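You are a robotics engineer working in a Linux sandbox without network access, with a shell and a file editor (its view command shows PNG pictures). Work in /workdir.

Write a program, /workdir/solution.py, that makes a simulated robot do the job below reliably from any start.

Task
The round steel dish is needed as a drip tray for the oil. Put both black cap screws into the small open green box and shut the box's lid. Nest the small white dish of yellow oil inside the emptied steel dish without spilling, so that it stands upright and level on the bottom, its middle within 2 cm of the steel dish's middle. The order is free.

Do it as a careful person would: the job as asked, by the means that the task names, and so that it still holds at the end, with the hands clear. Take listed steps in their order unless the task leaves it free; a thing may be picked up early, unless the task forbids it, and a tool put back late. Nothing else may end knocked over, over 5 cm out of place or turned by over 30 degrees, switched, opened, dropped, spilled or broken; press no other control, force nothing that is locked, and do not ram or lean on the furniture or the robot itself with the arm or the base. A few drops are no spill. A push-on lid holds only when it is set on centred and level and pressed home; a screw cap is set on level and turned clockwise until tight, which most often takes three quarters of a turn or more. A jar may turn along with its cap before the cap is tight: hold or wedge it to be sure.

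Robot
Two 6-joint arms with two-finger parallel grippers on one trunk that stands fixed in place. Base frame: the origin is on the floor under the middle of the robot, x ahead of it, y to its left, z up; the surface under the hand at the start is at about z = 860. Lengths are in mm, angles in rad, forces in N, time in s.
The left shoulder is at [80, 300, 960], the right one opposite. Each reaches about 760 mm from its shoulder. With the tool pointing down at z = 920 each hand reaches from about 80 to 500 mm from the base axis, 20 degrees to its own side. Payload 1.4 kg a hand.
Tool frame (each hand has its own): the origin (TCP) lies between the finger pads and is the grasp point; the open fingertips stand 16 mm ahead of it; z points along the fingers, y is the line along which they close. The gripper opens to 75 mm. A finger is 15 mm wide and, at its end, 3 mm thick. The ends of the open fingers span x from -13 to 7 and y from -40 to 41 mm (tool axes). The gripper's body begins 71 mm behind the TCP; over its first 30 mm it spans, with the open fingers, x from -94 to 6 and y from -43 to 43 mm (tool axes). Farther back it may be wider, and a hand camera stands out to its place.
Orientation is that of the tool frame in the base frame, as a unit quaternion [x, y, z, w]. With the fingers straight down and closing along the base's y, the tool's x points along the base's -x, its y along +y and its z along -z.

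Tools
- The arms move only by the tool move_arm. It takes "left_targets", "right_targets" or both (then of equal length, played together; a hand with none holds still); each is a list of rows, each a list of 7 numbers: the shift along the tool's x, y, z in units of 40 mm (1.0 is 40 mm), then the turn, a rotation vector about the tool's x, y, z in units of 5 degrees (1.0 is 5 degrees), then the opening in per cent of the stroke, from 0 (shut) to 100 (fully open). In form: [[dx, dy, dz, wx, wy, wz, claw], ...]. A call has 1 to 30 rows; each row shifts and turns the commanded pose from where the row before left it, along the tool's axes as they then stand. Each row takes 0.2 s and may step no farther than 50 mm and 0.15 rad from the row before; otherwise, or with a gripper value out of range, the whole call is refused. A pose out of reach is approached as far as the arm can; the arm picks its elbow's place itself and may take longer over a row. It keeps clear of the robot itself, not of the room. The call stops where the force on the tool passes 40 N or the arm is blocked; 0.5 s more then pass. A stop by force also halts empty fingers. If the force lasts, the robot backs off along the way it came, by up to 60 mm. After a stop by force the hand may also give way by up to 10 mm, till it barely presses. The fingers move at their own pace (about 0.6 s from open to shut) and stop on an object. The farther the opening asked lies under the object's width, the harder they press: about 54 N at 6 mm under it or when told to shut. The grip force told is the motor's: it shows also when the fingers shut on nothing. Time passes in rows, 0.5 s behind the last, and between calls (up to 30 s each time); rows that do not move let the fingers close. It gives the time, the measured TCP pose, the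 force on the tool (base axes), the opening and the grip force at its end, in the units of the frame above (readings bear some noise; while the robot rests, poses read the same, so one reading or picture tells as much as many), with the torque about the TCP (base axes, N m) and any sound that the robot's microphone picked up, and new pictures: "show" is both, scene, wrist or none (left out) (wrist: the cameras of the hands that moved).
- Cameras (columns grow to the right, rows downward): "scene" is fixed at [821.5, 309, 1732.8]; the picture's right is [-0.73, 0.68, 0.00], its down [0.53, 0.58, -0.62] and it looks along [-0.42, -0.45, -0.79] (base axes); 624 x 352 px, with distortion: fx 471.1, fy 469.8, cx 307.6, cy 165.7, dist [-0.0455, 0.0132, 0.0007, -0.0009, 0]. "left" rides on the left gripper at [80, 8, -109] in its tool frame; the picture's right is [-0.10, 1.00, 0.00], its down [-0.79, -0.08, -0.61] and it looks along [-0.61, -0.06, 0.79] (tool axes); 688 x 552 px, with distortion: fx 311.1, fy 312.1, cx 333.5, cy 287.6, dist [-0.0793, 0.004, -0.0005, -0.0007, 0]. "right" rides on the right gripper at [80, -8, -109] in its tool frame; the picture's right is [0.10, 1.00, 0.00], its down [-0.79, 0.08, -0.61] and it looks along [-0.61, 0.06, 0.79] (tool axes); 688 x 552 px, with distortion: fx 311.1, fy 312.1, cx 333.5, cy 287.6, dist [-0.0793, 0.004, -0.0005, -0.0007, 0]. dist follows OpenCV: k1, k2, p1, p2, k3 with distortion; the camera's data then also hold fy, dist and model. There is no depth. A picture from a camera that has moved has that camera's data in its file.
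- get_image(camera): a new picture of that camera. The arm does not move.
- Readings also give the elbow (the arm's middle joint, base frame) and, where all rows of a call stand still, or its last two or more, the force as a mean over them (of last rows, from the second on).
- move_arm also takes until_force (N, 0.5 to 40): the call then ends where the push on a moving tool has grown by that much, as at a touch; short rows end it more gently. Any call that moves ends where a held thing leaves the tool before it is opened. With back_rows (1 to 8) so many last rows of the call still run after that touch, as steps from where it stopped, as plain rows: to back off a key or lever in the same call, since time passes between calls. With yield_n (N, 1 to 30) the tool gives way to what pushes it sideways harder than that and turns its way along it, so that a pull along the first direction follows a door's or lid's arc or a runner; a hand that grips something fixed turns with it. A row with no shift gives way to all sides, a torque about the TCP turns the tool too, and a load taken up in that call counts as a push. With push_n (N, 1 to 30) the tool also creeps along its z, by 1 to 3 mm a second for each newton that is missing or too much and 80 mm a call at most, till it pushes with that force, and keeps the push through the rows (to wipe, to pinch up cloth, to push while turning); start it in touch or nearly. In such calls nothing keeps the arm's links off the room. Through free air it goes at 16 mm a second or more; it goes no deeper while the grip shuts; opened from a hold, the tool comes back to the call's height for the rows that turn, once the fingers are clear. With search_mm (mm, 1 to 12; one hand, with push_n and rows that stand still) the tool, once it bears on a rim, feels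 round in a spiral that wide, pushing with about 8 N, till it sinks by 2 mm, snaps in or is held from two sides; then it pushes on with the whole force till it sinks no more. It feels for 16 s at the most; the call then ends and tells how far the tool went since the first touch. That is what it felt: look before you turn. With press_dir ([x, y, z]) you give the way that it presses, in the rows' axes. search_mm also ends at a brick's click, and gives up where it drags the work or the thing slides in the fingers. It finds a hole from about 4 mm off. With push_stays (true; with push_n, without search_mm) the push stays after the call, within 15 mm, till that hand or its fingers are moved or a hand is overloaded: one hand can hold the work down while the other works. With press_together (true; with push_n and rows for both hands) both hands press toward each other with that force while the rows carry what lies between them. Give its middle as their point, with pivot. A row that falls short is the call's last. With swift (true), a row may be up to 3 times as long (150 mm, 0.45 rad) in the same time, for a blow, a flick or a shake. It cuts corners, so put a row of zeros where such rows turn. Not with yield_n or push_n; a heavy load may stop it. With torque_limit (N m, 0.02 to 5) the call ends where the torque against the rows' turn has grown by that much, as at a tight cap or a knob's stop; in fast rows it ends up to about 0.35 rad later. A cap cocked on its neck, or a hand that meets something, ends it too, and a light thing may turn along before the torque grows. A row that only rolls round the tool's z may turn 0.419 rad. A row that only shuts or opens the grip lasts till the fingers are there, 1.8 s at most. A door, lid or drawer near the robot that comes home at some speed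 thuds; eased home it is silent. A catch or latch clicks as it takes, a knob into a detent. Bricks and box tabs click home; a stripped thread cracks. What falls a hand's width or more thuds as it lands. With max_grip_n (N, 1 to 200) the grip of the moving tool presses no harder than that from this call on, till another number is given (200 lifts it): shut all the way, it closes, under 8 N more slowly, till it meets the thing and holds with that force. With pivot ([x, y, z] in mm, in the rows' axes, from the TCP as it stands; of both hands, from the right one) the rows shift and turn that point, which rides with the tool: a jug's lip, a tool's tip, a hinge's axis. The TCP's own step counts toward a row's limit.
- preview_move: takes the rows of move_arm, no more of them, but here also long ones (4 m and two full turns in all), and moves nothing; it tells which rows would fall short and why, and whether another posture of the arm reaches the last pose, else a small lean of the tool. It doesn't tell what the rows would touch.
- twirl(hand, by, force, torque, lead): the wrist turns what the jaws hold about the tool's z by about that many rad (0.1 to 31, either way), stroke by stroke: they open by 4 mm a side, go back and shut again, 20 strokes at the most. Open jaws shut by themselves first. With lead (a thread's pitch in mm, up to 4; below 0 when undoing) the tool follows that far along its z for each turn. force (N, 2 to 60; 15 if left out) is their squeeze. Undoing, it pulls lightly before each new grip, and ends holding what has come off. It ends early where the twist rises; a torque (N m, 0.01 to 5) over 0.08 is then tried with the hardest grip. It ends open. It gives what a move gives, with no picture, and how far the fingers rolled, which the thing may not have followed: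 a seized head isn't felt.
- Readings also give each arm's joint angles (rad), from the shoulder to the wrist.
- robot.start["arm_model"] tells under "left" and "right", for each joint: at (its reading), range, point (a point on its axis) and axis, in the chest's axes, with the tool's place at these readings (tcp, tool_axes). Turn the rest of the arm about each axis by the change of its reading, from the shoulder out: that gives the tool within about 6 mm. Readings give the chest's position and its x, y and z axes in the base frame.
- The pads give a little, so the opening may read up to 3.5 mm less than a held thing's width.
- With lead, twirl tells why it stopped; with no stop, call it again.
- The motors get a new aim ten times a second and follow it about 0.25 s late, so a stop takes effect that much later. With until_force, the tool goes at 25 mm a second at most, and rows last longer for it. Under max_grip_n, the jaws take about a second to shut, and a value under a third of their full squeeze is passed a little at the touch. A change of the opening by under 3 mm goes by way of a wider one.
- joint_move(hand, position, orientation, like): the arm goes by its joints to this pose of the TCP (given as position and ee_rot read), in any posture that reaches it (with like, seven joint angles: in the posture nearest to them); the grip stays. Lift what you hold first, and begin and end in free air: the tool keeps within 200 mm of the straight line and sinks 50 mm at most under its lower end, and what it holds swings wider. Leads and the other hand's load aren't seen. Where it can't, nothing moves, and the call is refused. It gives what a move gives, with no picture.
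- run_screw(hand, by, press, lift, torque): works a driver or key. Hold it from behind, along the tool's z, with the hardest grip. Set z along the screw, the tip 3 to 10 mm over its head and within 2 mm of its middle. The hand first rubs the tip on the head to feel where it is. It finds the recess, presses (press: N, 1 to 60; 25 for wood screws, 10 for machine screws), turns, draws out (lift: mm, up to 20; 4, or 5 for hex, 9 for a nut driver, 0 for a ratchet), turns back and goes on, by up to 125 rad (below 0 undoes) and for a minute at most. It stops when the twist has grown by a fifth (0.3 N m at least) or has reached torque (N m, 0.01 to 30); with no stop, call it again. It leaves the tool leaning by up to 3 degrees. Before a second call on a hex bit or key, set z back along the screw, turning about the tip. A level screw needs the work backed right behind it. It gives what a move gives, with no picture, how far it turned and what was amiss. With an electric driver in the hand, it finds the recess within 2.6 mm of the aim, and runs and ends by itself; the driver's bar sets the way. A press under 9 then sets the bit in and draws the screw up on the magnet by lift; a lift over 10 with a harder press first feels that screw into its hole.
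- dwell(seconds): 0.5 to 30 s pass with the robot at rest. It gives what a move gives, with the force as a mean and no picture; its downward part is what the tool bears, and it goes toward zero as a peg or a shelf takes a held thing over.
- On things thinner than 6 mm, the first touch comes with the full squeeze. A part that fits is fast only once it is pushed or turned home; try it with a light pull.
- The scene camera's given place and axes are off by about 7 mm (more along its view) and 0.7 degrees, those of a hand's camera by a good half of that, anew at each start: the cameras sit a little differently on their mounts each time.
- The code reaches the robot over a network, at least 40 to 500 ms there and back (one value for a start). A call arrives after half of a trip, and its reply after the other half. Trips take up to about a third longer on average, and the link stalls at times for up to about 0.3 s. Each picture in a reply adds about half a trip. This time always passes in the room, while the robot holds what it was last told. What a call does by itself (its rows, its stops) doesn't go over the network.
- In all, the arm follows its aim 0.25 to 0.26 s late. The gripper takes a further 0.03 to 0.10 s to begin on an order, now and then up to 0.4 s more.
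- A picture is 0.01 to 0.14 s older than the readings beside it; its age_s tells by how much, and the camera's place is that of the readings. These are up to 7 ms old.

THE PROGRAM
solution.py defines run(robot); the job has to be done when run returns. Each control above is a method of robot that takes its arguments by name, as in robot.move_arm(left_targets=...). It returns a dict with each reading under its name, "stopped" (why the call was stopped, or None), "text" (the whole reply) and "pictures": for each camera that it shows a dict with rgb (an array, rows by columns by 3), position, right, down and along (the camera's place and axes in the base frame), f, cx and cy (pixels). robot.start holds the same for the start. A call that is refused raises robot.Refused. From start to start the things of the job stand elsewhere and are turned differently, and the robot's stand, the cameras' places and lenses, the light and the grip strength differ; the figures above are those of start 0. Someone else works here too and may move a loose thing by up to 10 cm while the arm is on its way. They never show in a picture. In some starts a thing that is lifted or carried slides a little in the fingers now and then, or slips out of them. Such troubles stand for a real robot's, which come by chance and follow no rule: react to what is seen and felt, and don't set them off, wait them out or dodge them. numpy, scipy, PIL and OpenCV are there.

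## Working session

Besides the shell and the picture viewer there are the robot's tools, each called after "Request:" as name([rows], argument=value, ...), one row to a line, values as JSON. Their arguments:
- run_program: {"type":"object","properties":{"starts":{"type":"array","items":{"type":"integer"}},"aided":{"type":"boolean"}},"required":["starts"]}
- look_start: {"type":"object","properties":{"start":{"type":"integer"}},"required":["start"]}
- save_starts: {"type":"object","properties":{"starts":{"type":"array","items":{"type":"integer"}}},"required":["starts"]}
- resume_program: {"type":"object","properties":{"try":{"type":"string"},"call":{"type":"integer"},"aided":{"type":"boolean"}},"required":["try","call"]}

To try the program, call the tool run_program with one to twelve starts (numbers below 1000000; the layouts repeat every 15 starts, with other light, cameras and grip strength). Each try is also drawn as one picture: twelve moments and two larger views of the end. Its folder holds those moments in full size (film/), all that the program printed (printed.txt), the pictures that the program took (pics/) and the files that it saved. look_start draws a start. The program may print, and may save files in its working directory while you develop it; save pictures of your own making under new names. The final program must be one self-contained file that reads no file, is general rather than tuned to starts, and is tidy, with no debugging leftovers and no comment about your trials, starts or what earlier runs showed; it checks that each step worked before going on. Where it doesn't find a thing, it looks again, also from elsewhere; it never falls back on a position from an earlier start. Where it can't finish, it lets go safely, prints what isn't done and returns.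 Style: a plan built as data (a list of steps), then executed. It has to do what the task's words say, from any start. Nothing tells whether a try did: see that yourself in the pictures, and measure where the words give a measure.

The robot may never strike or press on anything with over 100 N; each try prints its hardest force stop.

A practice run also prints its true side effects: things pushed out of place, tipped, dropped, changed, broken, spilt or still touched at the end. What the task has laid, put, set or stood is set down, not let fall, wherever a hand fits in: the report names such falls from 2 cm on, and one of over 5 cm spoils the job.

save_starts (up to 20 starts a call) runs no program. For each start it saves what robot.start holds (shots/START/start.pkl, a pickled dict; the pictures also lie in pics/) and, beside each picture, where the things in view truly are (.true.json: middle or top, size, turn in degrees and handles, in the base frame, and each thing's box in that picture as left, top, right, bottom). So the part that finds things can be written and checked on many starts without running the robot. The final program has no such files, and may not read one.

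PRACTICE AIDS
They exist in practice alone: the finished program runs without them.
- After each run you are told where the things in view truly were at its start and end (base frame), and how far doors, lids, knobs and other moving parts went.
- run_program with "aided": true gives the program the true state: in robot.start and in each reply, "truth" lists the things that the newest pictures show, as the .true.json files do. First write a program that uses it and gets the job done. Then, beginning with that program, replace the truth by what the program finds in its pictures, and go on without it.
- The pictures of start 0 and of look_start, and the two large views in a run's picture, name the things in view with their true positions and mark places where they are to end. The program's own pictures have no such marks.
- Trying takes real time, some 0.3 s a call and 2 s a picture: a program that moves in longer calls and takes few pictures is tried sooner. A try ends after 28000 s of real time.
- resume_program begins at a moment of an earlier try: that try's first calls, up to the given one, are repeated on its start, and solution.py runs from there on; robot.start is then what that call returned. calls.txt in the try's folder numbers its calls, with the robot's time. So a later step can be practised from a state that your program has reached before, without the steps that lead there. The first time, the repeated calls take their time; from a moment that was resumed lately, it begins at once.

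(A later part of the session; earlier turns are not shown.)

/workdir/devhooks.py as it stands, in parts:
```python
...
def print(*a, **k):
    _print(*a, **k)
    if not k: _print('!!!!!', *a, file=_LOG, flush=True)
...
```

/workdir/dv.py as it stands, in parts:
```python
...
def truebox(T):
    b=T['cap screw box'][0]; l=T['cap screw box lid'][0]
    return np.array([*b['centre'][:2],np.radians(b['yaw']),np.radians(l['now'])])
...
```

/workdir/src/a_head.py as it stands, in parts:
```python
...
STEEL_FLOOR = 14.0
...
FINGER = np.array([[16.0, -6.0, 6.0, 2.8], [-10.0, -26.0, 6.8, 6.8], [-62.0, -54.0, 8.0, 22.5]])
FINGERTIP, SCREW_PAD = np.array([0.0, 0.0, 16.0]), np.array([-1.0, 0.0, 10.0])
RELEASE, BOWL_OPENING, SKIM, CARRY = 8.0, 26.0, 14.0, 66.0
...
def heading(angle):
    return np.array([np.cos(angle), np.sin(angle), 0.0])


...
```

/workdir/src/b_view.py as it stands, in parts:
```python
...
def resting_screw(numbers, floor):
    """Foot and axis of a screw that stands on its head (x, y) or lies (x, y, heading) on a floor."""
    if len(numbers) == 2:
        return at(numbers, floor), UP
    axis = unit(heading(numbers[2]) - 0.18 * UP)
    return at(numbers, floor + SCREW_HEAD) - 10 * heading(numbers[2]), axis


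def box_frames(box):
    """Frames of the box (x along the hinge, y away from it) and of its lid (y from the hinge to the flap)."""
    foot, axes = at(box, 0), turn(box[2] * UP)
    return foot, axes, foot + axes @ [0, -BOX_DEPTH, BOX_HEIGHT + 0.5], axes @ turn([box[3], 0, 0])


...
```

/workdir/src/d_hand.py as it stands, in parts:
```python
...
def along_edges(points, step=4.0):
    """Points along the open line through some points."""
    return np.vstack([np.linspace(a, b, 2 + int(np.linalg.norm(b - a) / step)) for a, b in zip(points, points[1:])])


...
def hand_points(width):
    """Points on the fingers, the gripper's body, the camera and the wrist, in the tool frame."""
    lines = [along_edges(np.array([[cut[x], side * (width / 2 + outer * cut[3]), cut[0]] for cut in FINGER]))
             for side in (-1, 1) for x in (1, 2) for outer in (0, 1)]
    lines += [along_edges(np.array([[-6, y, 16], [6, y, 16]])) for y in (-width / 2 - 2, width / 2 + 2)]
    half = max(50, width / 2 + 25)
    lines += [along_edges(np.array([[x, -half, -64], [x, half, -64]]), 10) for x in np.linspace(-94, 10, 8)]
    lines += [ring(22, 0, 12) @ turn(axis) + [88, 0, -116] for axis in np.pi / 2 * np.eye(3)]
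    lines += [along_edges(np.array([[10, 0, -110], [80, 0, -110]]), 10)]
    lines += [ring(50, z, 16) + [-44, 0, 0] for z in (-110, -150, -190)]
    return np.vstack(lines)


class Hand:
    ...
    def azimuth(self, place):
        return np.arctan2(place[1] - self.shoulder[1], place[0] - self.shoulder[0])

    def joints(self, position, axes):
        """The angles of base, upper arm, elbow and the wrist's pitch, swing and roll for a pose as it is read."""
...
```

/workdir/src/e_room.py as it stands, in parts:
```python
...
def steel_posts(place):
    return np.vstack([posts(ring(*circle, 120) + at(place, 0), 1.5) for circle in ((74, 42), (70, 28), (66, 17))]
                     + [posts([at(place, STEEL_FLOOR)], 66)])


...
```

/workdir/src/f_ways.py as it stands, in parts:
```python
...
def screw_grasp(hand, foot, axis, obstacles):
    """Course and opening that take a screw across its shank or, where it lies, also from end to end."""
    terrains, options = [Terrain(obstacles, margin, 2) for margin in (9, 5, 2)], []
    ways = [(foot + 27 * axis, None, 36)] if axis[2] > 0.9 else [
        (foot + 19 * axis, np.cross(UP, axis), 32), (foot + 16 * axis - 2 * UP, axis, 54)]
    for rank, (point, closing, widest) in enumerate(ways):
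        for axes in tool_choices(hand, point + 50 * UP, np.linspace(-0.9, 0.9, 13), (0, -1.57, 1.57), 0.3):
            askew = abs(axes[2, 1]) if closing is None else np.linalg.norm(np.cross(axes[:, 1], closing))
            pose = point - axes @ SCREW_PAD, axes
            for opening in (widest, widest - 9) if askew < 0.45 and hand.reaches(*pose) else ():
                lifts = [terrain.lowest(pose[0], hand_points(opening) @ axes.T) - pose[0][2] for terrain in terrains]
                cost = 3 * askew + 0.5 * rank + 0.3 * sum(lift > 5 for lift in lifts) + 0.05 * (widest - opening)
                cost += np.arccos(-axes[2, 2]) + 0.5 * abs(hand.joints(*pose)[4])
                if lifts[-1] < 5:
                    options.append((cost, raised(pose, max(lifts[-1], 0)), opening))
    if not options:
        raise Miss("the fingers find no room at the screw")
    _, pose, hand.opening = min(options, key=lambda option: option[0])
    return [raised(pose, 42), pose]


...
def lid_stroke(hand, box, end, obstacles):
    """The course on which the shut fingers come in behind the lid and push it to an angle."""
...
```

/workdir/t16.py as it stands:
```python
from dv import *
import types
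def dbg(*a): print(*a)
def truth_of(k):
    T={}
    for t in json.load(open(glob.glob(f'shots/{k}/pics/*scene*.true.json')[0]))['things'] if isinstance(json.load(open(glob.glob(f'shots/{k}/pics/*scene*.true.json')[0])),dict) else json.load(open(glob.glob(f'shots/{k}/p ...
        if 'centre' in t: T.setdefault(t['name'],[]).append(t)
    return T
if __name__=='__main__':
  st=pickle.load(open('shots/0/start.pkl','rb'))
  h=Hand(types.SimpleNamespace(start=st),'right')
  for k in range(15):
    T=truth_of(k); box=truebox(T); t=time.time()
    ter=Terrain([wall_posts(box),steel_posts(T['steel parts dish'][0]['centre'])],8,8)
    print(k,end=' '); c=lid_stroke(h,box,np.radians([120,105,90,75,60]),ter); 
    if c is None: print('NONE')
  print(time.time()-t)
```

View /workdir/pics/a.png

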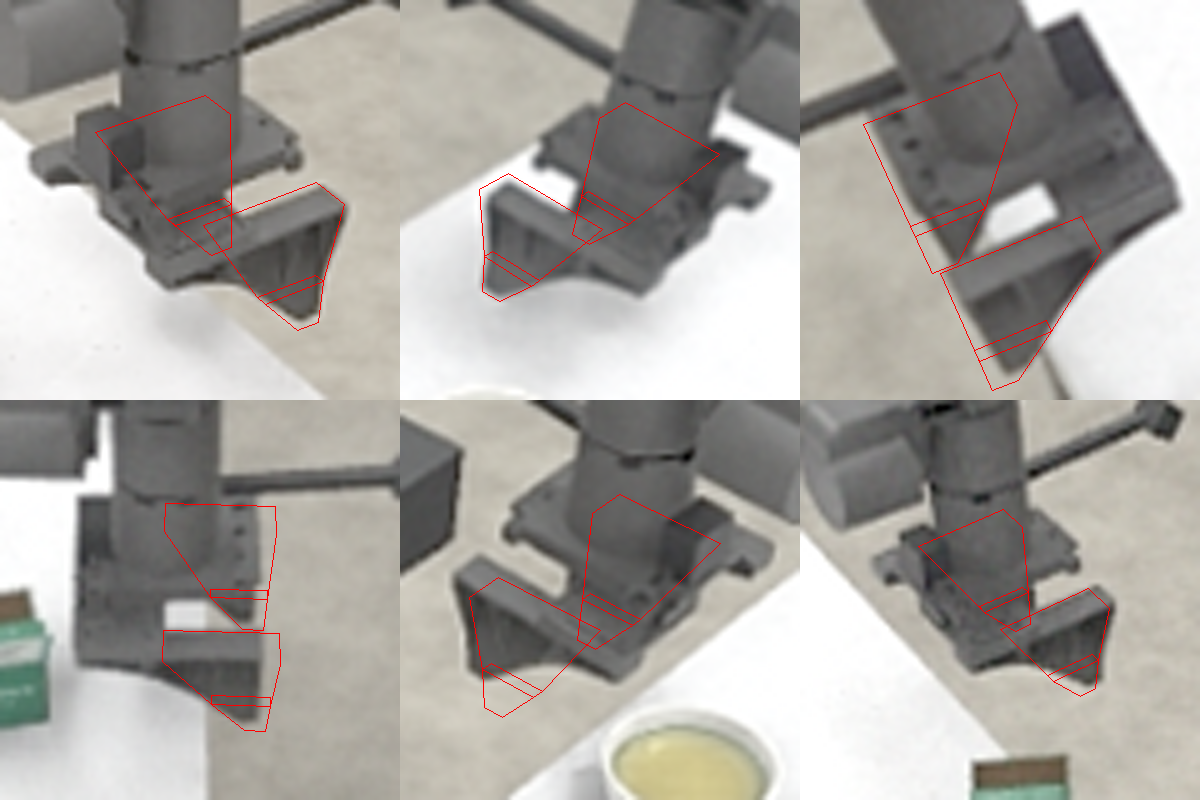

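```bash
cd /workdir && awk '/pick_screw/{n++} n==2||n==3' runs/022_start117/dbg.txt | head -42 | cut -c1-150; echo; awk '/seat_screw/{n++} n==2' runs/022_start114/dbg.txt | head -20 | cut -c1-130 | tail -14
```

```text
===== pick_screw
  screw_grasp [625.6  73.8 905.1] tilt 60 q [33. 33. 41. 21. -0.  0.] open 36 
#27 t51.4 r 8r 87.7mm -> [625.3  72.3 940. ] F [ 0.  -0.6  1.3] w 36.0 
  v8 find_steel lv [ 0.5 -0.5] 4.5 n [635.6  57.1] [] m0.64/240
  v8 find_screws lv [ 0.5 -0.5] 4.7 n [643.5  87.8] [] m0.80/90
  v8 find_screws NONE
!!!!! stow_screw: the fingers find no room at the screw
===== regroup
#29 t54.1 r 2r 0.0mm -> [625.2  72.5 938.5] F [-4.1 -3.3 -0.2] w 44.0 
#30 t55.7 r 5r 29.5mm -> [625.5  72.4 962.5] F [-1.7 -1.2 -0.2] w 44.0 
===== find_loose_screw
#31 t57.5 r 6r 63.8mm -> [598.1  34.3 989.9] F [-0.1  0.2 -1.2] w 36.0 
  v9 find_steel lv [0.4 0.1] 1.7 n [635.2  50.2] [] m0.70/240
  v9 find_screws lv [0.4 0. ] 2.9 n [637.6  76.6] [] m0.91/72
  v9 find_screws NONE
===== pick_screw
  screw_grasp [630.   71.6 905.1] tilt 60 q [33. 32. 40. 22. -0.  0.] open 36 
#33 t61.2 r 6r 79.2mm -> [628.9  70.6 944.4] F [-7.8 -6.2 -0.8] w 36.0 
  v10 find_steel NONE
  v10 find_screws lv [0.4 0. ] 3.4 n [638.3  83.8] [] m0.93/96
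  v10 find_screws NONE
#35 t63.8 r 2r 7.0mm -> [630.3  79.1 945.1] F [-11.4  -8.1  -1.6] w 36.0 
  v11 find_steel NONE
  v11 find_screws lv [ 0.3 -0. ] 3.6 n [638.   83.2] [] m0.94/101
  v11 find_screws NONE
#37 t67.2 r 5r 32.9mm -> [631.9  81.1 919.8] F [-5.7 -4.4  1.5] w 36.0 
#38 t68.6 r 4r 16.9mm -> [631.5  77.4 903.1] F [-1.9 -1.   1.5] w 36.0 
   TRUE cap screw [629.0, 76.0, 890.0] -91.0 1 
#39 t69.8 r 2r 0.0mm -> [631.7  77.3 902.6] F [-3.2 -0.8  1.1] w 11.0 
   TRUE cap screw [626.0, 73.0, 894.0] -91.0 2 
#40 t71.2 r 4r 37.9mm -> [629.4  74.3 907.4] F [-5.  -3.3 -3.6] w 11.0 
===== seat_screw
   TRUE cap screw [455.0, -183.0, 985.0] -103.0 36 
#41 t75.8 r 20r 282.7mm -> [ 463.7 -182.8  993.7] F [6.6 3.2 2.8] w 11.0 
   TRUE cap screw [455.0, -183.0, 984.0] -103.0 36 
  v12 find_box lv [ 1.5 -0.9] 2.9 n [ 506.7 -171.4] [148.8 126.6] m0.96/227
  screw_seat [ 507.1 -166.1  902.8] tilt 40 q [  7.  52.  61.  64.  37. -35.] open 0.0 fall 3.5
   TRUE cap screw [507.0, -175.0, 963.0] -69.0 29 
#43 t80.2 r 14r 56.8mm -> [ 513.6 -173.3  970.5] F [1.1 0.  0.3] w 11.0 
  v13 find_box lv [ 1.4 -1.1] 3.9 n [ 504.4 -168.8] [149.3 124.4] m0.98/267
   TRUE cap screw [507.0, -175.0, 960.0] -69.0 29 
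#45 t81.6 r 2r 7.9mm -> [ 512.8 -170.5  967.8] F [5.3 0.5 1.6] w 11.0 

===== seat_screw
   TRUE cap screw [673.0, -339.0, 982.0] -115.0 14 
#35 t65.5 r 22r 295.1mm -> [ 668.5 -341.4 1006.1] F [ 4.5 -0.6  1.8] w 11.0 
  v8 find_box lv [-0.6  3.8] -10.2 n [ 714.2 -345.6] [264.4 131.1] m0.88/174
  screw_seat [ 707.9 -358.5  930.1] tilt 52 q [-13.  29.  27.  44.  20.  41.] open 0.0 fall 34.8
   TRUE cap screw [706.0, -349.0, 938.0] -151.0 42 
#37 t71.1 r 18r 52.8mm -> [ 698.8 -358.   960.9] F [12.4 -3.5  1. ] w 11.0 
  v9 find_box lv [-0.3  4.1] -12.7 n [ 713.6 -345.7] [264.6 130.6] m0.91/148
   TRUE cap screw [706.0, -351.0, 956.0] -149.0 43 
#39 t73.4 r 6r 14.4mm -> [ 696.8 -360.7  979.7] F [11.8 -2.5  1.1] w 11.0 
   TRUE cap screw [709.0, -352.0, 938.0] -149.0 43 
#40 t74.8 r 4r 41.8mm -> [ 699.5 -361.4  958.2] F [-12.2   3.6  -2.3] w 11.0 
!!!!! stow_screw: the screw came down on the box's rim
===== regroup
```

```bash
cd /workdir && python - <<'EOF'
def sub(p,a,b):
    s=open(p).read(); assert a in s,a; open(p,'w').write(s.replace(a,b))
sub('src/a_head.py','''FINGERTIP, SCREW_PAD''','''# The finger's flared edge runs out into a heel: tool x, tool z, thickness.
HEEL = np.array([[-26.0, -10.0, 6.8], [-48.0, -33.0, 14.0], [-94.0, -43.0, 20.0]])
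FINGERTIP, SCREW_PAD''')
sub('src/d_hand.py','''    lines += [along_edges(np.array([[-6, y, 16]''','''    lines += [along_edges(np.array([[x, side * (width / 2 + outer * thick), z] for x, z, thick in HEEL]))
              for side in (-1, 1) for outer in (0, 0.5, 1)]
    lines += [along_edges(np.array([[-6, y, 16]''')
EOF
(python mock.py 0 1 2 3 4 5 6 7 > /tmp/m1 & python mock.py 8 9 10 11 12 13 14 > /tmp/m2; wait; cat /tmp/m1 /tmp/m2 | paste - - | cut -c1-170)
```

```text
grasp 29 | _seat 17 f1| grasp 34 | _seat 34 f1| troke 37 | troke 20 | pinch 23 | The job is done.	0 t 127 pics 21 cpu 20
grasp 34 | _seat 29 f1| grasp 37 | _seat 26 f3| troke 29 | troke 14 | pinch 43 | The job is done.	1 t 123 pics 21 cpu 17
grasp 34 | _seat 32 f6| grasp 37 | _seat 43 f9| troke 72 | troke 40 | pinch 43 | The job is done.	2 t 125 pics 21 cpu 15
grasp 23 | _seat 20 f3| grasp 29 | _seat 17 f4| troke 72 | troke 26 | pinch 28 | The job is done.	3 t 130 pics 21 cpu 12
grasp 37 | _seat 49 f11| grasp 43 | _seat 49 f24| troke 83 | troke 54 | pinch 32 | The job is done.	4 t 119 pics 21 cpu 11
grasp 34 | _seat 23 f3| grasp 37 | _seat 17 f1| troke 32 | troke 20 | pinch 43 | The job is done.	5 t 125 pics 21 cpu 13
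grasp 20 | _seat 46 f14| grasp 23 | _seat 46 f19| troke 57 | troke 46 | pinch 38 | The job is done.	6 t 119 pics 21 cpu 12
grasp 20 | _seat 29 f4| grasp 23 | _seat 11 f4| troke 37 | troke 17 | pinch 38 | The job is done.	7 t 121 pics 21 cpu 13
grasp 34 | _seat 37 f3| grasp 37 | _seat 32 f10| troke 34 | troke 29 | pinch 43 | The job is done.	8 t 123 pics 21 cpu 20
grasp 29 | _seat 66 f40| grasp 34 | _seat 60 f36| troke 54 | troke 52 | pinch 48 | The job is done.	9 t 124 pics 21 cpu 17
grasp 34 | _seat 26 f3| grasp 37 | _seat 23 f3| troke 66 | troke 26 | pinch 43 | The job is done.	10 t 130 pics 21 cpu 15
grasp 17 | _seat 11 f1| grasp 20 | _seat 20 f7| troke 32 | troke 26 | pinch 20 | The job is done.	11 t 126 pics 21 cpu 13
grasp 54 | _seat 26 f1| grasp 60 | _seat 26 f8| troke 54 | troke 23 | pinch 38 | The job is done.	12 t 126 pics 21 cpu 12
grasp 34 | _seat 40 f7| grasp 37 | _seat 32 f10| troke 49 | troke 37 | pinch 43 | The job is done.	13 t 124 pics 21 cpu 13
grasp 17 | _seat 29 f1| grasp 20 | _seat 23 f8| troke 32 | troke 23 | pinch 23 | The job is done.	14 t 124 pics 21 cpu 13
```

```bash
cd /workdir && cat > t25.py <<'EOF'
from t16 import *
st=pickle.load(open('shots/0/start.pkl','rb'))
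class R: start=st
hand=Hand(R,'right')
mode=sys.argv[1]
for steel in ([480,-50],[580,-50],[580,0],[630,50]):
    steel=np.array(steel,float); az=hand.azimuth(steel)
    for r in ((40,51) if mode=='stand' else (0,25,42)):
        row=[]
        for k in range(8):
            p=steel+r*heading(az+k*np.pi/4)[:2]
            cell=[]
            for yaw in ([None] if mode=='stand' else [0,.8,1.57] ):
                foot,axis=resting_screw(p if yaw is None else [*p,az+yaw+(np.pi if k%2 else 0)],STEEL_FLOOR)
                try:
                    c=screw_grasp(hand,foot,axis,[steel_posts(steel)]); cell.append('%d'%np.degrees(np.arccos(-c[1][1][2,2])))
                except Miss: cell.append('--')
            row.append('/'.join(cell))
            if r==0 and k==1: break
        print(steel,r,' '.join(row),flush=True)
EOF
python t25.py stand > /tmp/m1 & python t25.py lie > /tmp/m2; wait; cat /tmp/m1 /tmp/m2
```

```text
[480. -50.] 40 25 22 17 17 17 17 17 22
[480. -50.] 51 28 28 20 17 17 17 20 28
[580. -50.] 40 42 42 37 28 28 28 37 42
[580. -50.] 51 45 51 40 37 25 37 37 51
[580.   0.] 40 48 45 40 34 31 34 40 45
[580.   0.] 51 51 51 40 40 28 40 40 51
[630.  50.] 40 -- -- 57 51 45 51 57 --
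[630.  50.] 51 -- -- 60 51 45 51 60 --
[480. -50.] 0 17/17/17 17/17/17
[480. -50.] 25 22/25/17 17/20/17 17/17/17 17/17/17 17/17/17 17/17/17 17/17/17 17/20/17
[480. -50.] 42 25/28/17 20/22/17 17/20/17 17/17/17 17/17/17 17/17/17 17/20/17 20/25/17
[580. -50.] 0 37/42/34 31/40/34
[580. -50.] 25 40/51/40 37/45/37 37/42/22 28/34/17 31/37/17 28/34/17 37/42/34 37/45/37
[580. -50.] 42 45/51/42 40/48/40 37/45/22 --/31/17 25/31/17 --/22/17 37/42/22 40/48/--
[580.   0.] 0 40/51/40 37/45/40
[580.   0.] 25 45/54/45 40/51/42 40/51/40 34/42/34 34/42/34 34/42/22 40/51/40 40/51/42
[580.   0.] 42 51/54/48 42/51/45 40/51/-- --/37/20 31/37/28 --/--/-- 40/42/40 42/51/--
[630.  50.] 0 --/--/54 51/--/54
[630.  50.] 25 --/--/-- --/--/-- --/--/-- 48/54/51 51/54/48 48/--/-- --/--/54 --/--/--
[630.  50.] 42 --/--/-- --/--/-- --/--/-- --/--/-- 45/--/-- --/--/-- --/--/-- --/--/--
```

```bash
cd /workdir && sed -i 's/np.linspace(-0.9, 0.9, 13), (0, -1.57, 1.57), 0.3)/np.linspace(-0.9, 0.9, 13), (0, -0.45, 0.45, -1.57, 1.57), 0.3)/' src/f_ways.py && cat > t26.py <<'EOF'
from t16 import *
st=pickle.load(open('shots/0/start.pkl','rb'))
class R: start=st
hand=Hand(R,'right'); rng=np.random.default_rng(int(sys.argv[2]))
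k=int(sys.argv[1])
T=truth_of(k); box0=truebox(T); steel=np.array(T['steel parts dish'][0]['centre'][:2]); out=[]
for i in range(14):
    lean=rng.normal(0,.05,2); hand.level=np.r_[lean,-160*lean[1]+rng.normal(0,3)]
    box=box0+[rng.normal(3,5),rng.normal(0,5),rng.normal(0,.04),abs(rng.normal(0,.1))]
    try:
        c=lid_stroke(hand,box,.75,[steel_posts(steel)]); _,_,h,L=box_frames(box); s=(c[2][0]+c[2][1]@FINGERTIP-h)@L
        out.append('%d/%d(%d,%d,%d)'%(np.degrees(np.arccos(-c[0][1][2,2])),np.degrees(hand.joints(*c[2])[4]),*s))
    except Miss: out.append('--')
print(k,' '.join(out))
EOF
python t26.py 4 0 & python t26.py 4 1; wait; python t25.py stand | tail -2
```

```text
4 85/-48(9,45,29) 83/-49(20,45,18) 85/-49(19,40,18) 80/-48(14,44,24) 74/-34(25,44,16) 77/-46(25,39,11) 77/-46(24,44,8) 77/-46(19,45,13) 83/-49(19,44,17) 80/-47(24,45,11) 77/-46(20,40,14) 77/-46(25,40,10) 83/-49(20,45,18) 77/-46(25,44,8)
4 77/-46(25,44,7) 88/-50(24,45,12) 77/-46(20,44,14) -- 83/-49(19,45,18) -- 71/-33(25,44,16) 88/-49(20,44,17) 83/-49(20,44,17) -- 88/-49(19,45,17) 83/-49(19,45,17) 77/-35(25,45,16) --
[630.  50.] 40 65 63 57 51 45 51 57 63
[630.  50.] 51 -- 65 60 51 45 51 60 65
```

```bash
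cd /workdir && ls && wc -l src/* && cat build.sh && cat src/a_head.py src/b_view.py
```

```text
__pycache__
build.sh
devhooks.py
devlib.py
dg.py
drawlib.py
dv.py
e1.py
e2.py
e3.py
e4.py
e5.py
e6.py
e7.py
final_v1.py
fits.pkl
kin.py
lidlog.sh
mock.py
pics
plot.py
runs
sheet.py
shots
solution.py
src
start0
t1.py
t10.py
t11.py
t12.py
t13.py
t14.py
t15.py
t16.py
t17.py
t18.py
t19.py
t2.py
t20.py
t21.py
t22.py
t23.py
t24.py
t25.py
t26.py
t3.py
t4.py
t5.py
t6.py
t7.py
t8.py
t9.py
vs.py
   75 src/a_head.py
  316 src/b_view.py
   96 src/c_find.py
  209 src/d_hand.py
   57 src/e_room.py
  135 src/f_ways.py
  346 src/g_job.py
   40 src/h_run.py
 1274 total
#!/bin/bash
# build.sh final | dev | exp FILE
cd /workdir
case $1 in
 final) cat src/[a-y]*.py > solution.py;;
 dev) cat src/[a-y]*.py devhooks.py > solution.py;;
 exp) cat src/[a-y]*.py $2 devhooks.py > solution.py;;
esac
python -m py_compile solution.py
"""Screws from the steel dish into the green box, lid shut, the bowl of oil nested in the steel dish.

The arms' readings are off by millimetres and degrees, so every thing is found by fitting its shape to a
hand camera's picture just before it is touched. Such a fit also tells the hand's level: how far it truly
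leans about x and y, and how much higher it truly is, than it reads.
"""
from collections import namedtuple
from itertools import islice, product, takewhile

import cv2
import numpy as np
from scipy.ndimage import gaussian_filter1d, maximum_filter, minimum_filter
from scipy.spatial.transform import Rotation

# Shapes, in mm. Heights are over the bench; circles are given as radius and height.
BENCH = 860.0
UP = np.array([0.0, 0.0, 1.0])
STEEL_FLOOR = 14.0
STEEL_RIM, STEEL_MOUTH, STEEL_FLOOR_EDGE = (75.0, 42.0), (72.5, 43.0), (63.9, 12.6)
BOWL_WALL = ((42.6, 29.0), (38.8, 15.0), (31.0, 6.0), (22.0, 0.0))
BOWL_RIM, BOWL_MOUTH, OIL_EDGE = (41.3, 29.5), (40.2, 29.5), (37.5, 21.4)
BOWL_SLOPE, PINCH = 0.28, (39.4, 21.5)
SCREW_HEAD, SCREW_SHANK, SCREW_LENGTH = 12.0, 6.2, 31.7
BOX_HALF, BOX_DEPTH, BOX_HEIGHT, BOX_WALL, BOX_FLOOR = 28.0, 28.0, 54.2, 1.25, 2.0
LID_LENGTH, FLAP_AT, FLAP_DEPTH, FLAP_HALF = 56.3, 52.6, 9.6, 25.0
# Cross-sections of a finger: tool z, least and greatest tool x, thickness.
FINGER = np.array([[16.0, -6.0, 6.0, 2.8], [-10.0, -26.0, 6.8, 6.8], [-62.0, -54.0, 8.0, 22.5]])
# The finger's flared edge runs out into a heel: tool x, tool z, thickness.
HEEL = np.array([[-26.0, -10.0, 6.8], [-48.0, -33.0, 14.0], [-94.0, -43.0, 20.0]])
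FINGERTIP, SCREW_PAD = np.array([0.0, 0.0, 16.0]), np.array([-1.0, 0.0, 10.0])
RELEASE, BOWL_OPENING, SKIM, CARRY = 8.0, 26.0, 14.0, 66.0
# The arm's links, and how far, in rad, each joint's command leads it before it follows.
BASE_LINK, UPPER_ARM, FOREARM, WRIST_LINK, WRIST_TO_TOOL = 20.0, 264.0, 252.2, 74.1, np.array([44.4, 0.0, 166.0])
PLAY = np.array([0.003, 0.0115, 0.004, 0.004, 0.002, 0.002])

NAMES = {"steel": "steel dish", "bowl": "bowl of oil", "box": "green box"}
LID_ANGLES = (2.1, 2.6, 1.4, 0.7, 0.0)

Fit = namedtuple("Fit", "state match count")
Load = namedtuple("Load", "name foot axis taken_at")


class Miss(Exception):
    """Something did not work out this time."""


def turn(vector):
    return Rotation.from_rotvec(vector).as_matrix()


def heading(angle):
    return np.array([np.cos(angle), np.sin(angle), 0.0])


def unit(vector):
    return vector / np.linalg.norm(vector)


def at(place, height):
    """The point so high over a place on the bench."""
    return np.array([place[0], place[1], BENCH + height])


def apart(one, other):
    return np.hypot(one[0] - other[0], one[1] - other[1])


def ring(radius, height, count=72):
    angle = np.arange(count) * 2 * np.pi / count
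    return np.c_[radius * np.cos(angle), radius * np.sin(angle), np.full(count, height)]


def block(xs, ys, zs):
    return np.array([[x, y, z] for x in xs for y in ys for z in zs], float)


# ---------------------------------------------------------------- shapes
# A shape turns a thing's numbers into convex parts, (corner points, paint), from the back to the front.

def finger_parts(width):
    parts = []
    for side in (-1, 1):
        cuts = [block((x0, x1), (side * width / 2, side * (width / 2 + thick)), (z,))
                for z, x0, x1, thick in FINGER]
        parts += [np.vstack(pair) for pair in zip(cuts, cuts[1:])]
    return parts


def seen_through(mouth, disc, eye):
    """The outline of as much of a disc as shows from the eye through the round mouth above it."""
    points = ring(*disc)
    through = points + (eye - points) * (mouth[1] - disc[1]) / max(eye[2] - disc[1], mouth[1] - disc[1] + 3)
    out = np.hypot(through[:, 0], through[:, 1]) / mouth[0]
    points[out > 1] = np.c_[through[:, :2] / out[:, None], np.full(len(out), mouth[1])][out > 1]
    return points


def steel_shape(place, eye):
    foot = at(place, 0)
    return [(ring(*STEEL_RIM) + foot, "wall"), (seen_through(STEEL_MOUTH, STEEL_FLOOR_EDGE, eye - foot) + foot, "shine")]


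def bowl_body(place, eye):
    foot = at(place, 0)
    return [(np.vstack([ring(*circle, 24) for circle in BOWL_WALL]) + foot, "glaze"),
            (seen_through(BOWL_MOUTH, OIL_EDGE, eye - foot) + foot, "oil")]


def bowl_shape(place, eye):
    foot = at(place, 0)
    return [(ring(*BOWL_RIM) + foot, "rim"), (seen_through(BOWL_MOUTH, OIL_EDGE, eye - foot) + foot, "oil")]


def screw_parts(foot, axis):
    """A screw by the middle of its head's face and the direction of its shank."""
    side = unit(np.cross(axis, [0.6, 0.7, 0.39]))
    axes = np.array([side, np.cross(axis, side), axis])
    head = np.vstack([ring(SCREW_HEAD, 0, 24), ring(SCREW_HEAD, 1, 24), ring(SCREW_SHANK, 7, 24)])
    shank = np.vstack([ring(SCREW_SHANK, 6, 24), ring(SCREW_SHANK, SCREW_LENGTH - 0.5, 24)])
    return [(points @ axes + foot, "black") for points in (head, shank)]


def resting_screw(numbers, floor):
    """Foot and axis of a screw that stands on its head (x, y) or lies (x, y, heading) on a floor."""
    if len(numbers) == 2:
        return at(numbers, floor), UP
    axis = unit(heading(numbers[2]) - 0.18 * UP)
    return at(numbers, floor + SCREW_HEAD) - 10 * heading(numbers[2]), axis


def box_frames(box):
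    """Frames of the box (x along the hinge, y away from it) and of its lid (y from the hinge to the flap)."""
    foot, axes = at(box, 0), turn(box[2] * UP)
    return foot, axes, foot + axes @ [0, -BOX_DEPTH, BOX_HEIGHT + 0.5], axes @ turn([box[3], 0, 0])


def box_shape(box, eye):
    foot, axes, hinge, lid_axes = box_frames(box)
    across, along = np.array([-BOX_HALF, BOX_HALF]), np.array([-BOX_DEPTH, BOX_DEPTH])
    inset = np.array([BOX_WALL, -BOX_WALL])
    body = [(block(across, along, (0, BOX_HEIGHT)) @ axes.T + foot, "green"),
            (block(across + inset, along + inset, (BOX_HEIGHT,)) @ axes.T + foot, "card")]
    lid, label, flap = (points @ lid_axes.T + hinge for points in (
        block(across, (0, LID_LENGTH), (-0.5, 0.5)),
        block(across + 3 * inset, (3, LID_LENGTH - 3), (0.5,)),
        block((-FLAP_HALF, FLAP_HALF), (FLAP_AT,), (0, -FLAP_DEPTH))))
    if (eye - hinge) @ lid_axes[:, 2] < 0:
        return body + [(lid, "card"), (flap, "green")]
    top = [(lid, "green"), (label, "label")]
    return body + [(flap, "green")] + top if box[3] > 0.2 else body + top


# ---------------------------------------------------------------- pictures

class View:
    """A picture, freed of distortion and colour cast, with the camera that took it.

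    A state is the camera's level followed by a shape's numbers, of which the first two are its place."""
    BORDER = 40

    def __init__(self, picture):
        rgb = picture["rgb"]
        lens = np.array([[picture["f"], 0, picture["cx"]],
                         [0, picture.get("fy", picture["f"]), picture["cy"]], [0, 0, 1.0]])
        self.lens = lens + [[0, 0, self.BORDER], [0, 0, self.BORDER], [0, 0, 0]]
        size = (rgb.shape[1] + 2 * self.BORDER, rgb.shape[0] + 2 * self.BORDER)
        maps = cv2.initUndistortRectifyMap(lens, np.array(picture.get("dist", np.zeros(5)), float),
                                           None, self.lens, size, cv2.CV_32FC1)
        self.clear = cv2.remap(np.ones(rgb.shape[:2], np.uint8), *maps, cv2.INTER_NEAREST) > 0
        pixels = rgb[::4, ::4].reshape(-1, 3).astype(float)
        light = pixels.sum(1)
        bright = pixels[(light >= np.percentile(light, 70)) & (light <= np.percentile(light, 92))]
        self.rgb = cv2.remap(rgb.astype(np.float32), *maps, cv2.INTER_CUBIC, borderMode=cv2.BORDER_REPLICATE)
        self.rgb /= np.maximum(np.median(bright, 0), 1).astype(np.float32)
        self.eye = self.pivot = np.array(picture["position"], float)
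        self.axes = Rotation.from_matrix(np.array([picture[k] for k in ("right", "down", "along")]).T).as_matrix()
        self.close, self.level, self.level_spread = False, np.zeros(3), np.array([0.003, 0.003, 2.0])
        self.sort_paints()

    def sort_paints(self):
        """A paint's shade drops at its outline; its cover tells, from -1 to 1, whether a pixel has that paint."""
        red, green, blue = cv2.split(cv2.GaussianBlur(self.rgb, (0, 0), 0.6))
        grey = self.grey = (red + green + blue) / 3
        yellow = cv2.GaussianBlur((red + green) / 2 - blue, (0, 0), 0.6)
        self.shade = {"wall": -grey, "shine": grey, "black": -np.minimum(grey, 0.7), "oil": -blue,
                      "rim": red + 2 * np.clip(yellow, -0.02, 0.05),
                      "green": 3 * (green - red) - 0.5 * grey, "card": 2 * (red - green) - grey}
        red, green, blue = np.log(np.maximum(cv2.split(cv2.GaussianBlur(self.rgb, (0, 0), 0.9)), 0) + 0.06)
        tests = {"green": [(green - red - 0.10) / 0.06, (green - blue) / 0.04],
                 "card": [(red - green - 0.08) / 0.06, (red - blue - 0.14) / 0.08, (0.75 - grey) / 0.1],
                 "oil": [(green - blue - 0.10) / 0.06, (0.06 + 0.15 * (green - blue) - (red - green)) / 0.04,
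                         (red - green + 0.08) / 0.04, (grey - 0.3) / 0.1],
                 "glaze": [(yellow - 0.03) / 0.02, (grey - 0.45) / 0.1, (0.12 - green + blue) / 0.04],
                 "rust": [(red - blue - 0.10) / 0.06, (0.55 - red + blue) / 0.1, (red - green - 0.04) / 0.03,
                          (grey - 0.25) / 0.1],
                 "black": [(0.30 - grey) / 0.06, (0.16 - abs(red - blue)) / 0.06, (0.16 - abs(red - green)) / 0.06]}
        self.cover = {paint: np.clip(np.min(values, 0), -1, 1).astype(np.float32) for paint, values in tests.items()}

    def camera(self, level=None):
        """The camera's place and axes, put right by a level."""
        level = self.level if level is None else level
        lean = turn([level[0], level[1], 0])
        return self.pivot + lean @ (self.eye - self.pivot) + level[2] * UP, lean @ self.axes

    def project(self, points, level=None):
        eye, axes = self.camera(level)
        rays = (points - eye) @ axes @ self.lens.T
        return rays[..., :2] / np.maximum(rays[..., 2:], 15.0)

    def locate(self, pixel, height):
        """Where the ray through a pixel meets a height over the bench."""
        eye, axes = self.camera()
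        ray = axes @ np.linalg.solve(self.lens, [*pixel, 1.0])
        return eye + ray * (BENCH + height - eye[2]) / min(ray[2], -0.02)

    def sample(self, image, pixels):
        spots = np.ascontiguousarray(pixels, np.float32).reshape(-1, pixels.shape[-2], 2)
        smooth = image.dtype == np.float32
        values = cv2.remap(image if smooth else image.astype(np.uint8), spots, None,
                           cv2.INTER_LINEAR if smooth else cv2.INTER_NEAREST)
        return values.reshape(pixels.shape[:-1])

    def hide(self, parts, margin=4):
        mask = np.zeros(self.clear.shape, np.uint8)
        for points in parts:
            fill(mask, self.project(points), 1)
        self.clear = self.clear & (cv2.dilate(mask, np.ones((2 * margin + 1,) * 2, np.uint8)) == 0)

    def blobs(self, paint, height, least, most):
        """Places of the patches of a paint whose areas, in square mm, lie between two bounds; largest first."""
        mask = ((self.cover[paint] > 0) & self.clear).astype(np.uint8)
        _, _, stats, middles = cv2.connectedComponentsWithStats(mask)
        found = []
        for area, middle in zip(stats[1:, cv2.CC_STAT_AREA], middles[1:]):
            if area > 8:
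                place = self.locate(middle, height)
                size = area * (np.linalg.norm(place - self.eye) / self.lens[0, 0]) ** 2
                if least < size < most and in_workspace(place):
                    found.append((size, place[:2]))
        return [place for _, place in sorted(found, key=lambda item: -item[0])]

    def overlap(self, shape, state):
        """The summed cover of the pixels under a shape's parts, each for its own paint, and their number."""
        parts = shape(state[3:], self.camera(state)[0])
        outlines = [self.project(points, state) for points, _ in parts]
        corners = np.vstack(outlines)
        low = np.clip(corners.min(0), 0, np.array(self.clear.shape[::-1]) - 1).astype(int)
        high = np.clip(corners.max(0) + 2, low + 1, self.clear.shape[::-1]).astype(int)
        window = np.s_[low[1]:high[1], low[0]:high[0]]
        canvas = np.zeros(self.clear[window].shape, np.uint8)
        paints = list({paint for _, paint in parts} & set(self.cover))
        for outline, (_, paint) in zip(outlines, parts):
            fill(canvas, outline - low, paints.index(paint) + 1 if paint in paints else 0)
        canvas *= self.clear[window]
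        chosen = [self.cover[paint][window][canvas == index] for index, paint in enumerate(paints, 1)]
        return sum(c.sum() for c in chosen), sum(c.size for c in chosen)

    def moves(self, state):
        """Steps in a state: across the line of sight and, for a camera of doubtful level, along it and round it."""
        middle = at(state[3:], 25)
        ray = unit(middle - self.eye)
        side = unit(np.cross(ray, UP))
        ahead = np.cross(UP, side)
        if self.level_spread[2] < 3:
            steps = [np.r_[0, 0, 0, 8 * way[:2]] for way in (side, ahead)]
        else:
            steps = [np.r_[0, 0, -shift[2], shift[:2]] for shift in (8 * side, 8 * np.cross(ray, side), 12 * ray)]
            for lean in (0.06 * side, 0.06 * ahead) if self.level_spread[0] > 0.02 else ():
                swing = np.cross(lean, middle - self.pivot)
                steps.append(np.r_[lean[:2], -swing[2], swing[:2]])
        return [np.r_[step, np.zeros(len(state) - 5)] for step in steps]

    def plausible(self, state):
        return np.all(abs(state[:3] - self.level) < 3 * self.level_spread)

    def climb(self, shape, state, steps=(), rounds=3):
        """Moves a shape, in ever smaller steps, till it covers its paints best; steps are for its further numbers."""
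        moves = self.moves(state)[:5 if rounds > 3 else 3]
        moves += [np.r_[np.zeros(5), row] for row in np.diag(steps) if row.any()]
        best = self.overlap(shape, state)[0]
        for scale in 0.5 ** np.arange(rounds):
            for _ in range(8):
                before = best
                for move in moves:
                    for trial in (state + scale * move, state - scale * move):
                        value = self.overlap(shape, trial)[0] if self.plausible(trial) else best
                        if value > best:
                            best, state = value, trial
                            break
                if best == before:
                    break
        return best, state

    def outline(self, parts, level):
        """Visible spots on the parts' outlines: the corners between which they lie, where, normals and paints."""
        outlines = [self.project(points, level) for points, _ in parts]
        canvas = np.zeros(self.clear.shape, np.uint8)
        for index, outline in enumerate(outlines, 1):
            fill(canvas, outline, index)
        paints = np.array([""] + [paint for _, paint in parts])
        corners, found, first = np.vstack(outlines), [], 0
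        for index, outline in enumerate(outlines, 1):
            a = cv2.convexHull(outline.astype(np.float32), returnPoints=False)[:, 0] + first
            b, first = np.roll(a, -1), first + len(outline)
            ends = np.r_[0, np.cumsum(np.linalg.norm(corners[b] - corners[a], axis=1))]
            if paints[index] not in self.shade or ends[-1] < 8:
                continue
            run = np.arange(1, ends[-1], np.clip(ends[-1] / 120, 2.5, 50))
            side = np.searchsorted(ends, run) - 1
            share = (run - ends[side]) / np.diff(ends)[side]
            a, b = a[side], b[side]
            step = corners[b] - corners[a]
            spot, normal = corners[a] + share[:, None] * step, step[:, ::-1] * [1, -1] / np.diff(ends)[side, None]
            inner, outer = self.sample(canvas, spot - 1.5 * normal), self.sample(canvas, spot + 2.5 * normal)
            seen = (inner <= index) & (outer < index) & (paints[outer] != paints[index])
            seen &= self.sample(self.clear, spot) > 0
            found.append([v[seen] for v in (a, b, share, normal, np.full(len(a), paints[index]))])
        return [np.concatenate(column) for column in zip(*found)] if found else [[]] * 5

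    def gaps(self, spots, normal, paints, reach):
        """How far from each spot, along its normal, the picture has the edge, and how sure that is."""
        blur, offsets = max(reach / 4, 0.5), np.arange(-1.5 * reach - 3, 1.5 * reach + 3.1, 0.5)
        lines = spots[:, None] + offsets[:, None] * normal[:, None]
        profile = np.zeros(lines.shape[:2])
        for paint in set(paints):
            for slide in (-1, 0, 1):
                beside = lines + slide * normal[:, None, ::-1] * [1, -1]
                profile[paints == paint] += self.sample(self.shade[paint], beside[paints == paint]) / 3
        drop = -5 * np.hypot(blur, 1.1) * gaussian_filter1d(profile, 2 * blur, order=1, mode="nearest")
        drop[paints == "rim"] = -24 * gaussian_filter1d(profile[paints == "rim"], 2.4, order=2, mode="nearest")
        peak = np.zeros_like(drop)
        peak[:, 1:-1] = drop[:, 1:-1] * (drop[:, 1:-1] >= np.maximum(drop[:, :-2], drop[:, 2:]))
        peak *= self.sample(self.clear, lines) * (abs(offsets) <= reach + 0.5)
        best = np.argmax(np.minimum(peak, 0.2 + 0.2 * peak) * np.exp(-0.7 * (offsets / reach) ** 2), 1)
        best, rows = np.clip(best, 1, len(offsets) - 2), np.arange(len(spots))
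        before, top, after = (drop[rows, best + k] for k in (-1, 0, 1))
        fine = 0.25 * np.clip((after - before) / np.maximum(2 * top - before - after, 1e-6), -1, 1)
        return offsets[best] + fine, np.clip(peak[rows, best] / 0.08, 0, 1) ** 2

    def fit(self, shape, state, spread, reaches):
        """Moves a shape, and the camera's level, till its outline lies on the picture's edges."""
        prior, sigma = np.r_[self.level, state[3:]], np.r_[self.level_spread, spread]
        for reach in reaches:
            eye = self.camera(state)[0]
            a, b, share, normal, paints = self.outline(shape(state[3:], eye), state)
            if len(a) < 12:
                return Fit(state, 0.0, len(a))

            def spots(numbers):
                corners = self.project(np.vstack([points for points, _ in shape(numbers[3:], eye)]), numbers)
                return corners[a] + share[:, None] * (corners[b] - corners[a])

            here = spots(state)
            gap, trust = self.gaps(here, normal, paints, reach)
            steps = np.diag(np.minimum(sigma, 1.0) * 1e-3)
            slope = np.array([((spots(state + s) - here) * normal).sum(1) / s.sum() for s in steps]).T
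            slope[abs(slope * sigma) > 1e4] = 0
            change = np.zeros(len(state))
            for scale in (reach, reach / 2, reach / 3, reach / 3):
                weight = trust / (1 + ((gap - slope @ change) / scale) ** 2) ** 2 / (1.5 + scale) ** 2
                change = np.linalg.solve(slope.T @ (slope * weight[:, None]) + np.diag(sigma ** -2.0),
                                         slope.T @ (weight * gap) + (prior - state) / sigma ** 2)
            state = state + change
        return Fit(state, np.mean(trust * (abs(gap - slope @ change) < 1.2)) * self.plausible(state), len(a))

    def best_fit(self, shape, starts, spread, enough=0.9):
        """The best of the fits from some states and, while that matches poorly, from states around it."""
        def worth(fit):
            return fit.match ** 2 * fit.count

        reaches = (8, 6, 4, 3, 2, 2) if self.close else (3, 2, 2)
        best = max((self.fit(shape, start, spread, reaches) for start in starts), key=worth)
        for _ in range(3 if self.close else 0):
            before = best
            for move in self.moves(best.state)[::-1]:
                for way in (0.6, -0.6):
                    if 0.25 < best.match < enough:
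                        best = max(best, self.fit(shape, best.state + way * move, spread, reaches[1:]), key=worth)
            if worth(best) < 1.1 * worth(before):
                break
        return best


def in_workspace(place):
    return (place[..., 0] > 250) & (np.hypot(place[..., 0] - 60, abs(place[..., 1]) - 300) < 790)


def fill(canvas, outline, value):
    hull = cv2.convexHull(np.clip(outline, -4000, 4000).astype(np.float32))
    cv2.fillConvexPoly(canvas, np.round(hull * 16).astype(np.int32), int(value), shift=4)
```

```bash
cd /workdir && cat src/c_find.py
```

```text
# ---------------------------------------------------------------- finding the things
# Each finder gives the best fit of its thing, near a place if that is given, or None.

def find_steel(view, near=None):
    """The steel dish shows as a dark arc of wall between the bright bench and its own rusty floor."""
    light = np.log(np.maximum(cv2.GaussianBlur(view.grey, (0, 0), 1.0), 0) + 0.1)
    rust = cv2.GaussianBlur((view.cover["rust"] > 0).astype(np.float32), (0, 0), 1.5)

    def likeness(places, level):
        feet = np.c_[places, np.full(len(places), BENCH)][:, None]
        away = feet - view.eye
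        far = (ring(1, 0, 32) * away).sum(-1) > -0.1 * np.linalg.norm(away[..., :2], axis=-1)
        spots = [view.project(feet + ring(*circle, 32), level)
                 for circle in ((84, 41), (70, 27), (52, 12), (34, 12), (16, 12))]
        bench, wall, floor = (view.sample(light, spot) for spot in spots[:3])
        far &= (view.sample(view.clear, spots[0]) > 0) & (view.sample(view.clear, spots[1]) > 0)
        arc = np.clip((bench - wall) / 0.4, -0.5, 1) + 0.5 * np.clip((floor - wall) / 0.25, -1, 1) - (wall < -1.3)
        stains = view.sample(rust, np.concatenate(spots[3:], 1)).mean(1)
        return (arc * far).sum(1) / (far.sum(1) + 3) / 1.3 * np.clip(stains / 0.12, 0.6, 1)

    span = np.arange(-780, 781, 6.0)
    grid = np.stack(np.meshgrid(span + 600, span), -1).reshape(-1, 2)
    grid = grid[in_workspace(grid) & (True if near is None else apart(grid.T, near) < 170)]
    if not len(grid):
        return None
    starts = [np.r_[view.level, grid[np.argmax(likeness(grid, view.level))]]]
    if view.close:
        middle = at(starts[0][3:], 27)
        ray = middle + 65 * unit((middle - view.eye) * [1, 1, 0]) - view.eye
        starts = [starts[0] + share * np.r_[0, 0, -ray[2], ray[:2]] for share in np.arange(-0.21, 0.22, 0.07)]
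        starts += [np.r_[view.level, near[:2]]] if near is not None else []
        starts = [view.fit(steel_shape, start, [30, 30], (18, 14, 10)).state for start in starts]
    fit = view.best_fit(steel_shape, starts, [30, 30], 0.85)
    sure = fit.match > 0.55 if view.close else fit.match > 0.25 and likeness(fit.state[None, 3:], fit.state)[0] > 0.6
    return fit if sure and fit.count > 50 else None


def find_bowl(view, near=None):
    seeds = [seed for seed in view.blobs("oil", OIL_EDGE[1], 150, 9000) if near is None or apart(seed, near) < 170]
    rough = [view.climb(bowl_body, np.r_[view.level, seed], rounds=4) for seed in seeds[:4]]
    fits = [view.best_fit(bowl_shape, [state], [30, 30], 0.85) for score, state in rough if score > 0]
    for fit in sorted(fits, key=lambda fit: -fit.match):
        paint, area = view.overlap(bowl_body, fit.state)
        if fit.match > (0.6 if view.close else 0.35) and fit.count > 30 and paint > 0.1 * area:
            return fit
    return None


def find_box(view, near=None, angles=(2.1,)):
    """The box's numbers are its place, its turn and its lid's angle; the lid is sought near each of the angles."""
    seeds = []
    for seed in view.blobs("green", BOX_HEIGHT / 2, 250, 14000):
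        if (near is None or apart(seed, near) < 190) and all(apart(seed, other) > 70 for other in seeds):
            seeds.append(seed)

    def search(guesses):
        rough = sorted((view.climb(box_shape, np.r_[view.level, guess], [0.2, 0], 2) for guess in guesses),
                       key=lambda item: -item[0])
        starts = [view.climb(box_shape, state, [0.15, 0.2], 4)[1] for _, state in rough[:4]]
        fit = view.best_fit(box_shape, starts, [30, 30, 0.3, 0.3], 0.8)
        paint, area = view.overlap(box_shape, fit.state)
        sound = fit.match > 0.5 and fit.count > 25 and paint > 0.25 * area and -0.2 < fit.state[6] < 2.8
        return fit if sound else None

    fits = []
    if near is not None:
        fits.append(search([[*place, near[2], angle] for place in [near[:2]] + seeds[:1] for angle in angles]))
    if seeds and not any(fit and fit.match > 0.75 for fit in fits):
        fits.append(search([[*seed, yaw, angle] for seed in seeds[:3]
                            for yaw in np.arange(12) * np.pi / 6 for angle in angles]))
    return max(filter(None, fits), key=lambda fit: fit.match, default=None)


def find_screws(view, floor, wanted):
    """Fits of the screws that rest on a floor, at places for which wanted is true."""
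    def shape(numbers, eye):
        return screw_parts(*resting_screw(numbers, floor))

    found, clear = [], view.clear
    for seed in [seed for seed in view.blobs("black", floor + 12, 90, 2200) if wanted(seed)][:5]:
        for _ in range(2):
            stands = [view.climb(shape, np.r_[view.level, seed])[1]]
            lies = [view.climb(shape, np.r_[view.level, seed, yaw], [0.4]) for yaw in np.arange(6) * np.pi / 3]
            lies = [state for _, state in sorted(lies, key=lambda item: -item[0])[:2]]
            fits = [view.best_fit(shape, starts, [15, 15, 0.5][:len(starts[0]) - 3], 0.75) for starts in (stands, lies)]
            scores = [(fit.match * view.overlap(shape, fit.state)[0], fit) for fit in fits]
            fit = max(scores, key=lambda item: item[0])[1]
            paint, area = view.overlap(shape, fit.state)
            if fit.match < 0.5 or fit.count < 14 or paint < 0.2 * area or not wanted(fit.state[3:]):
                break
            found.append(fit)
            view.hide([points for points, _ in shape(fit.state[3:], None)], 2)
    view.clear = clear
    return found
```

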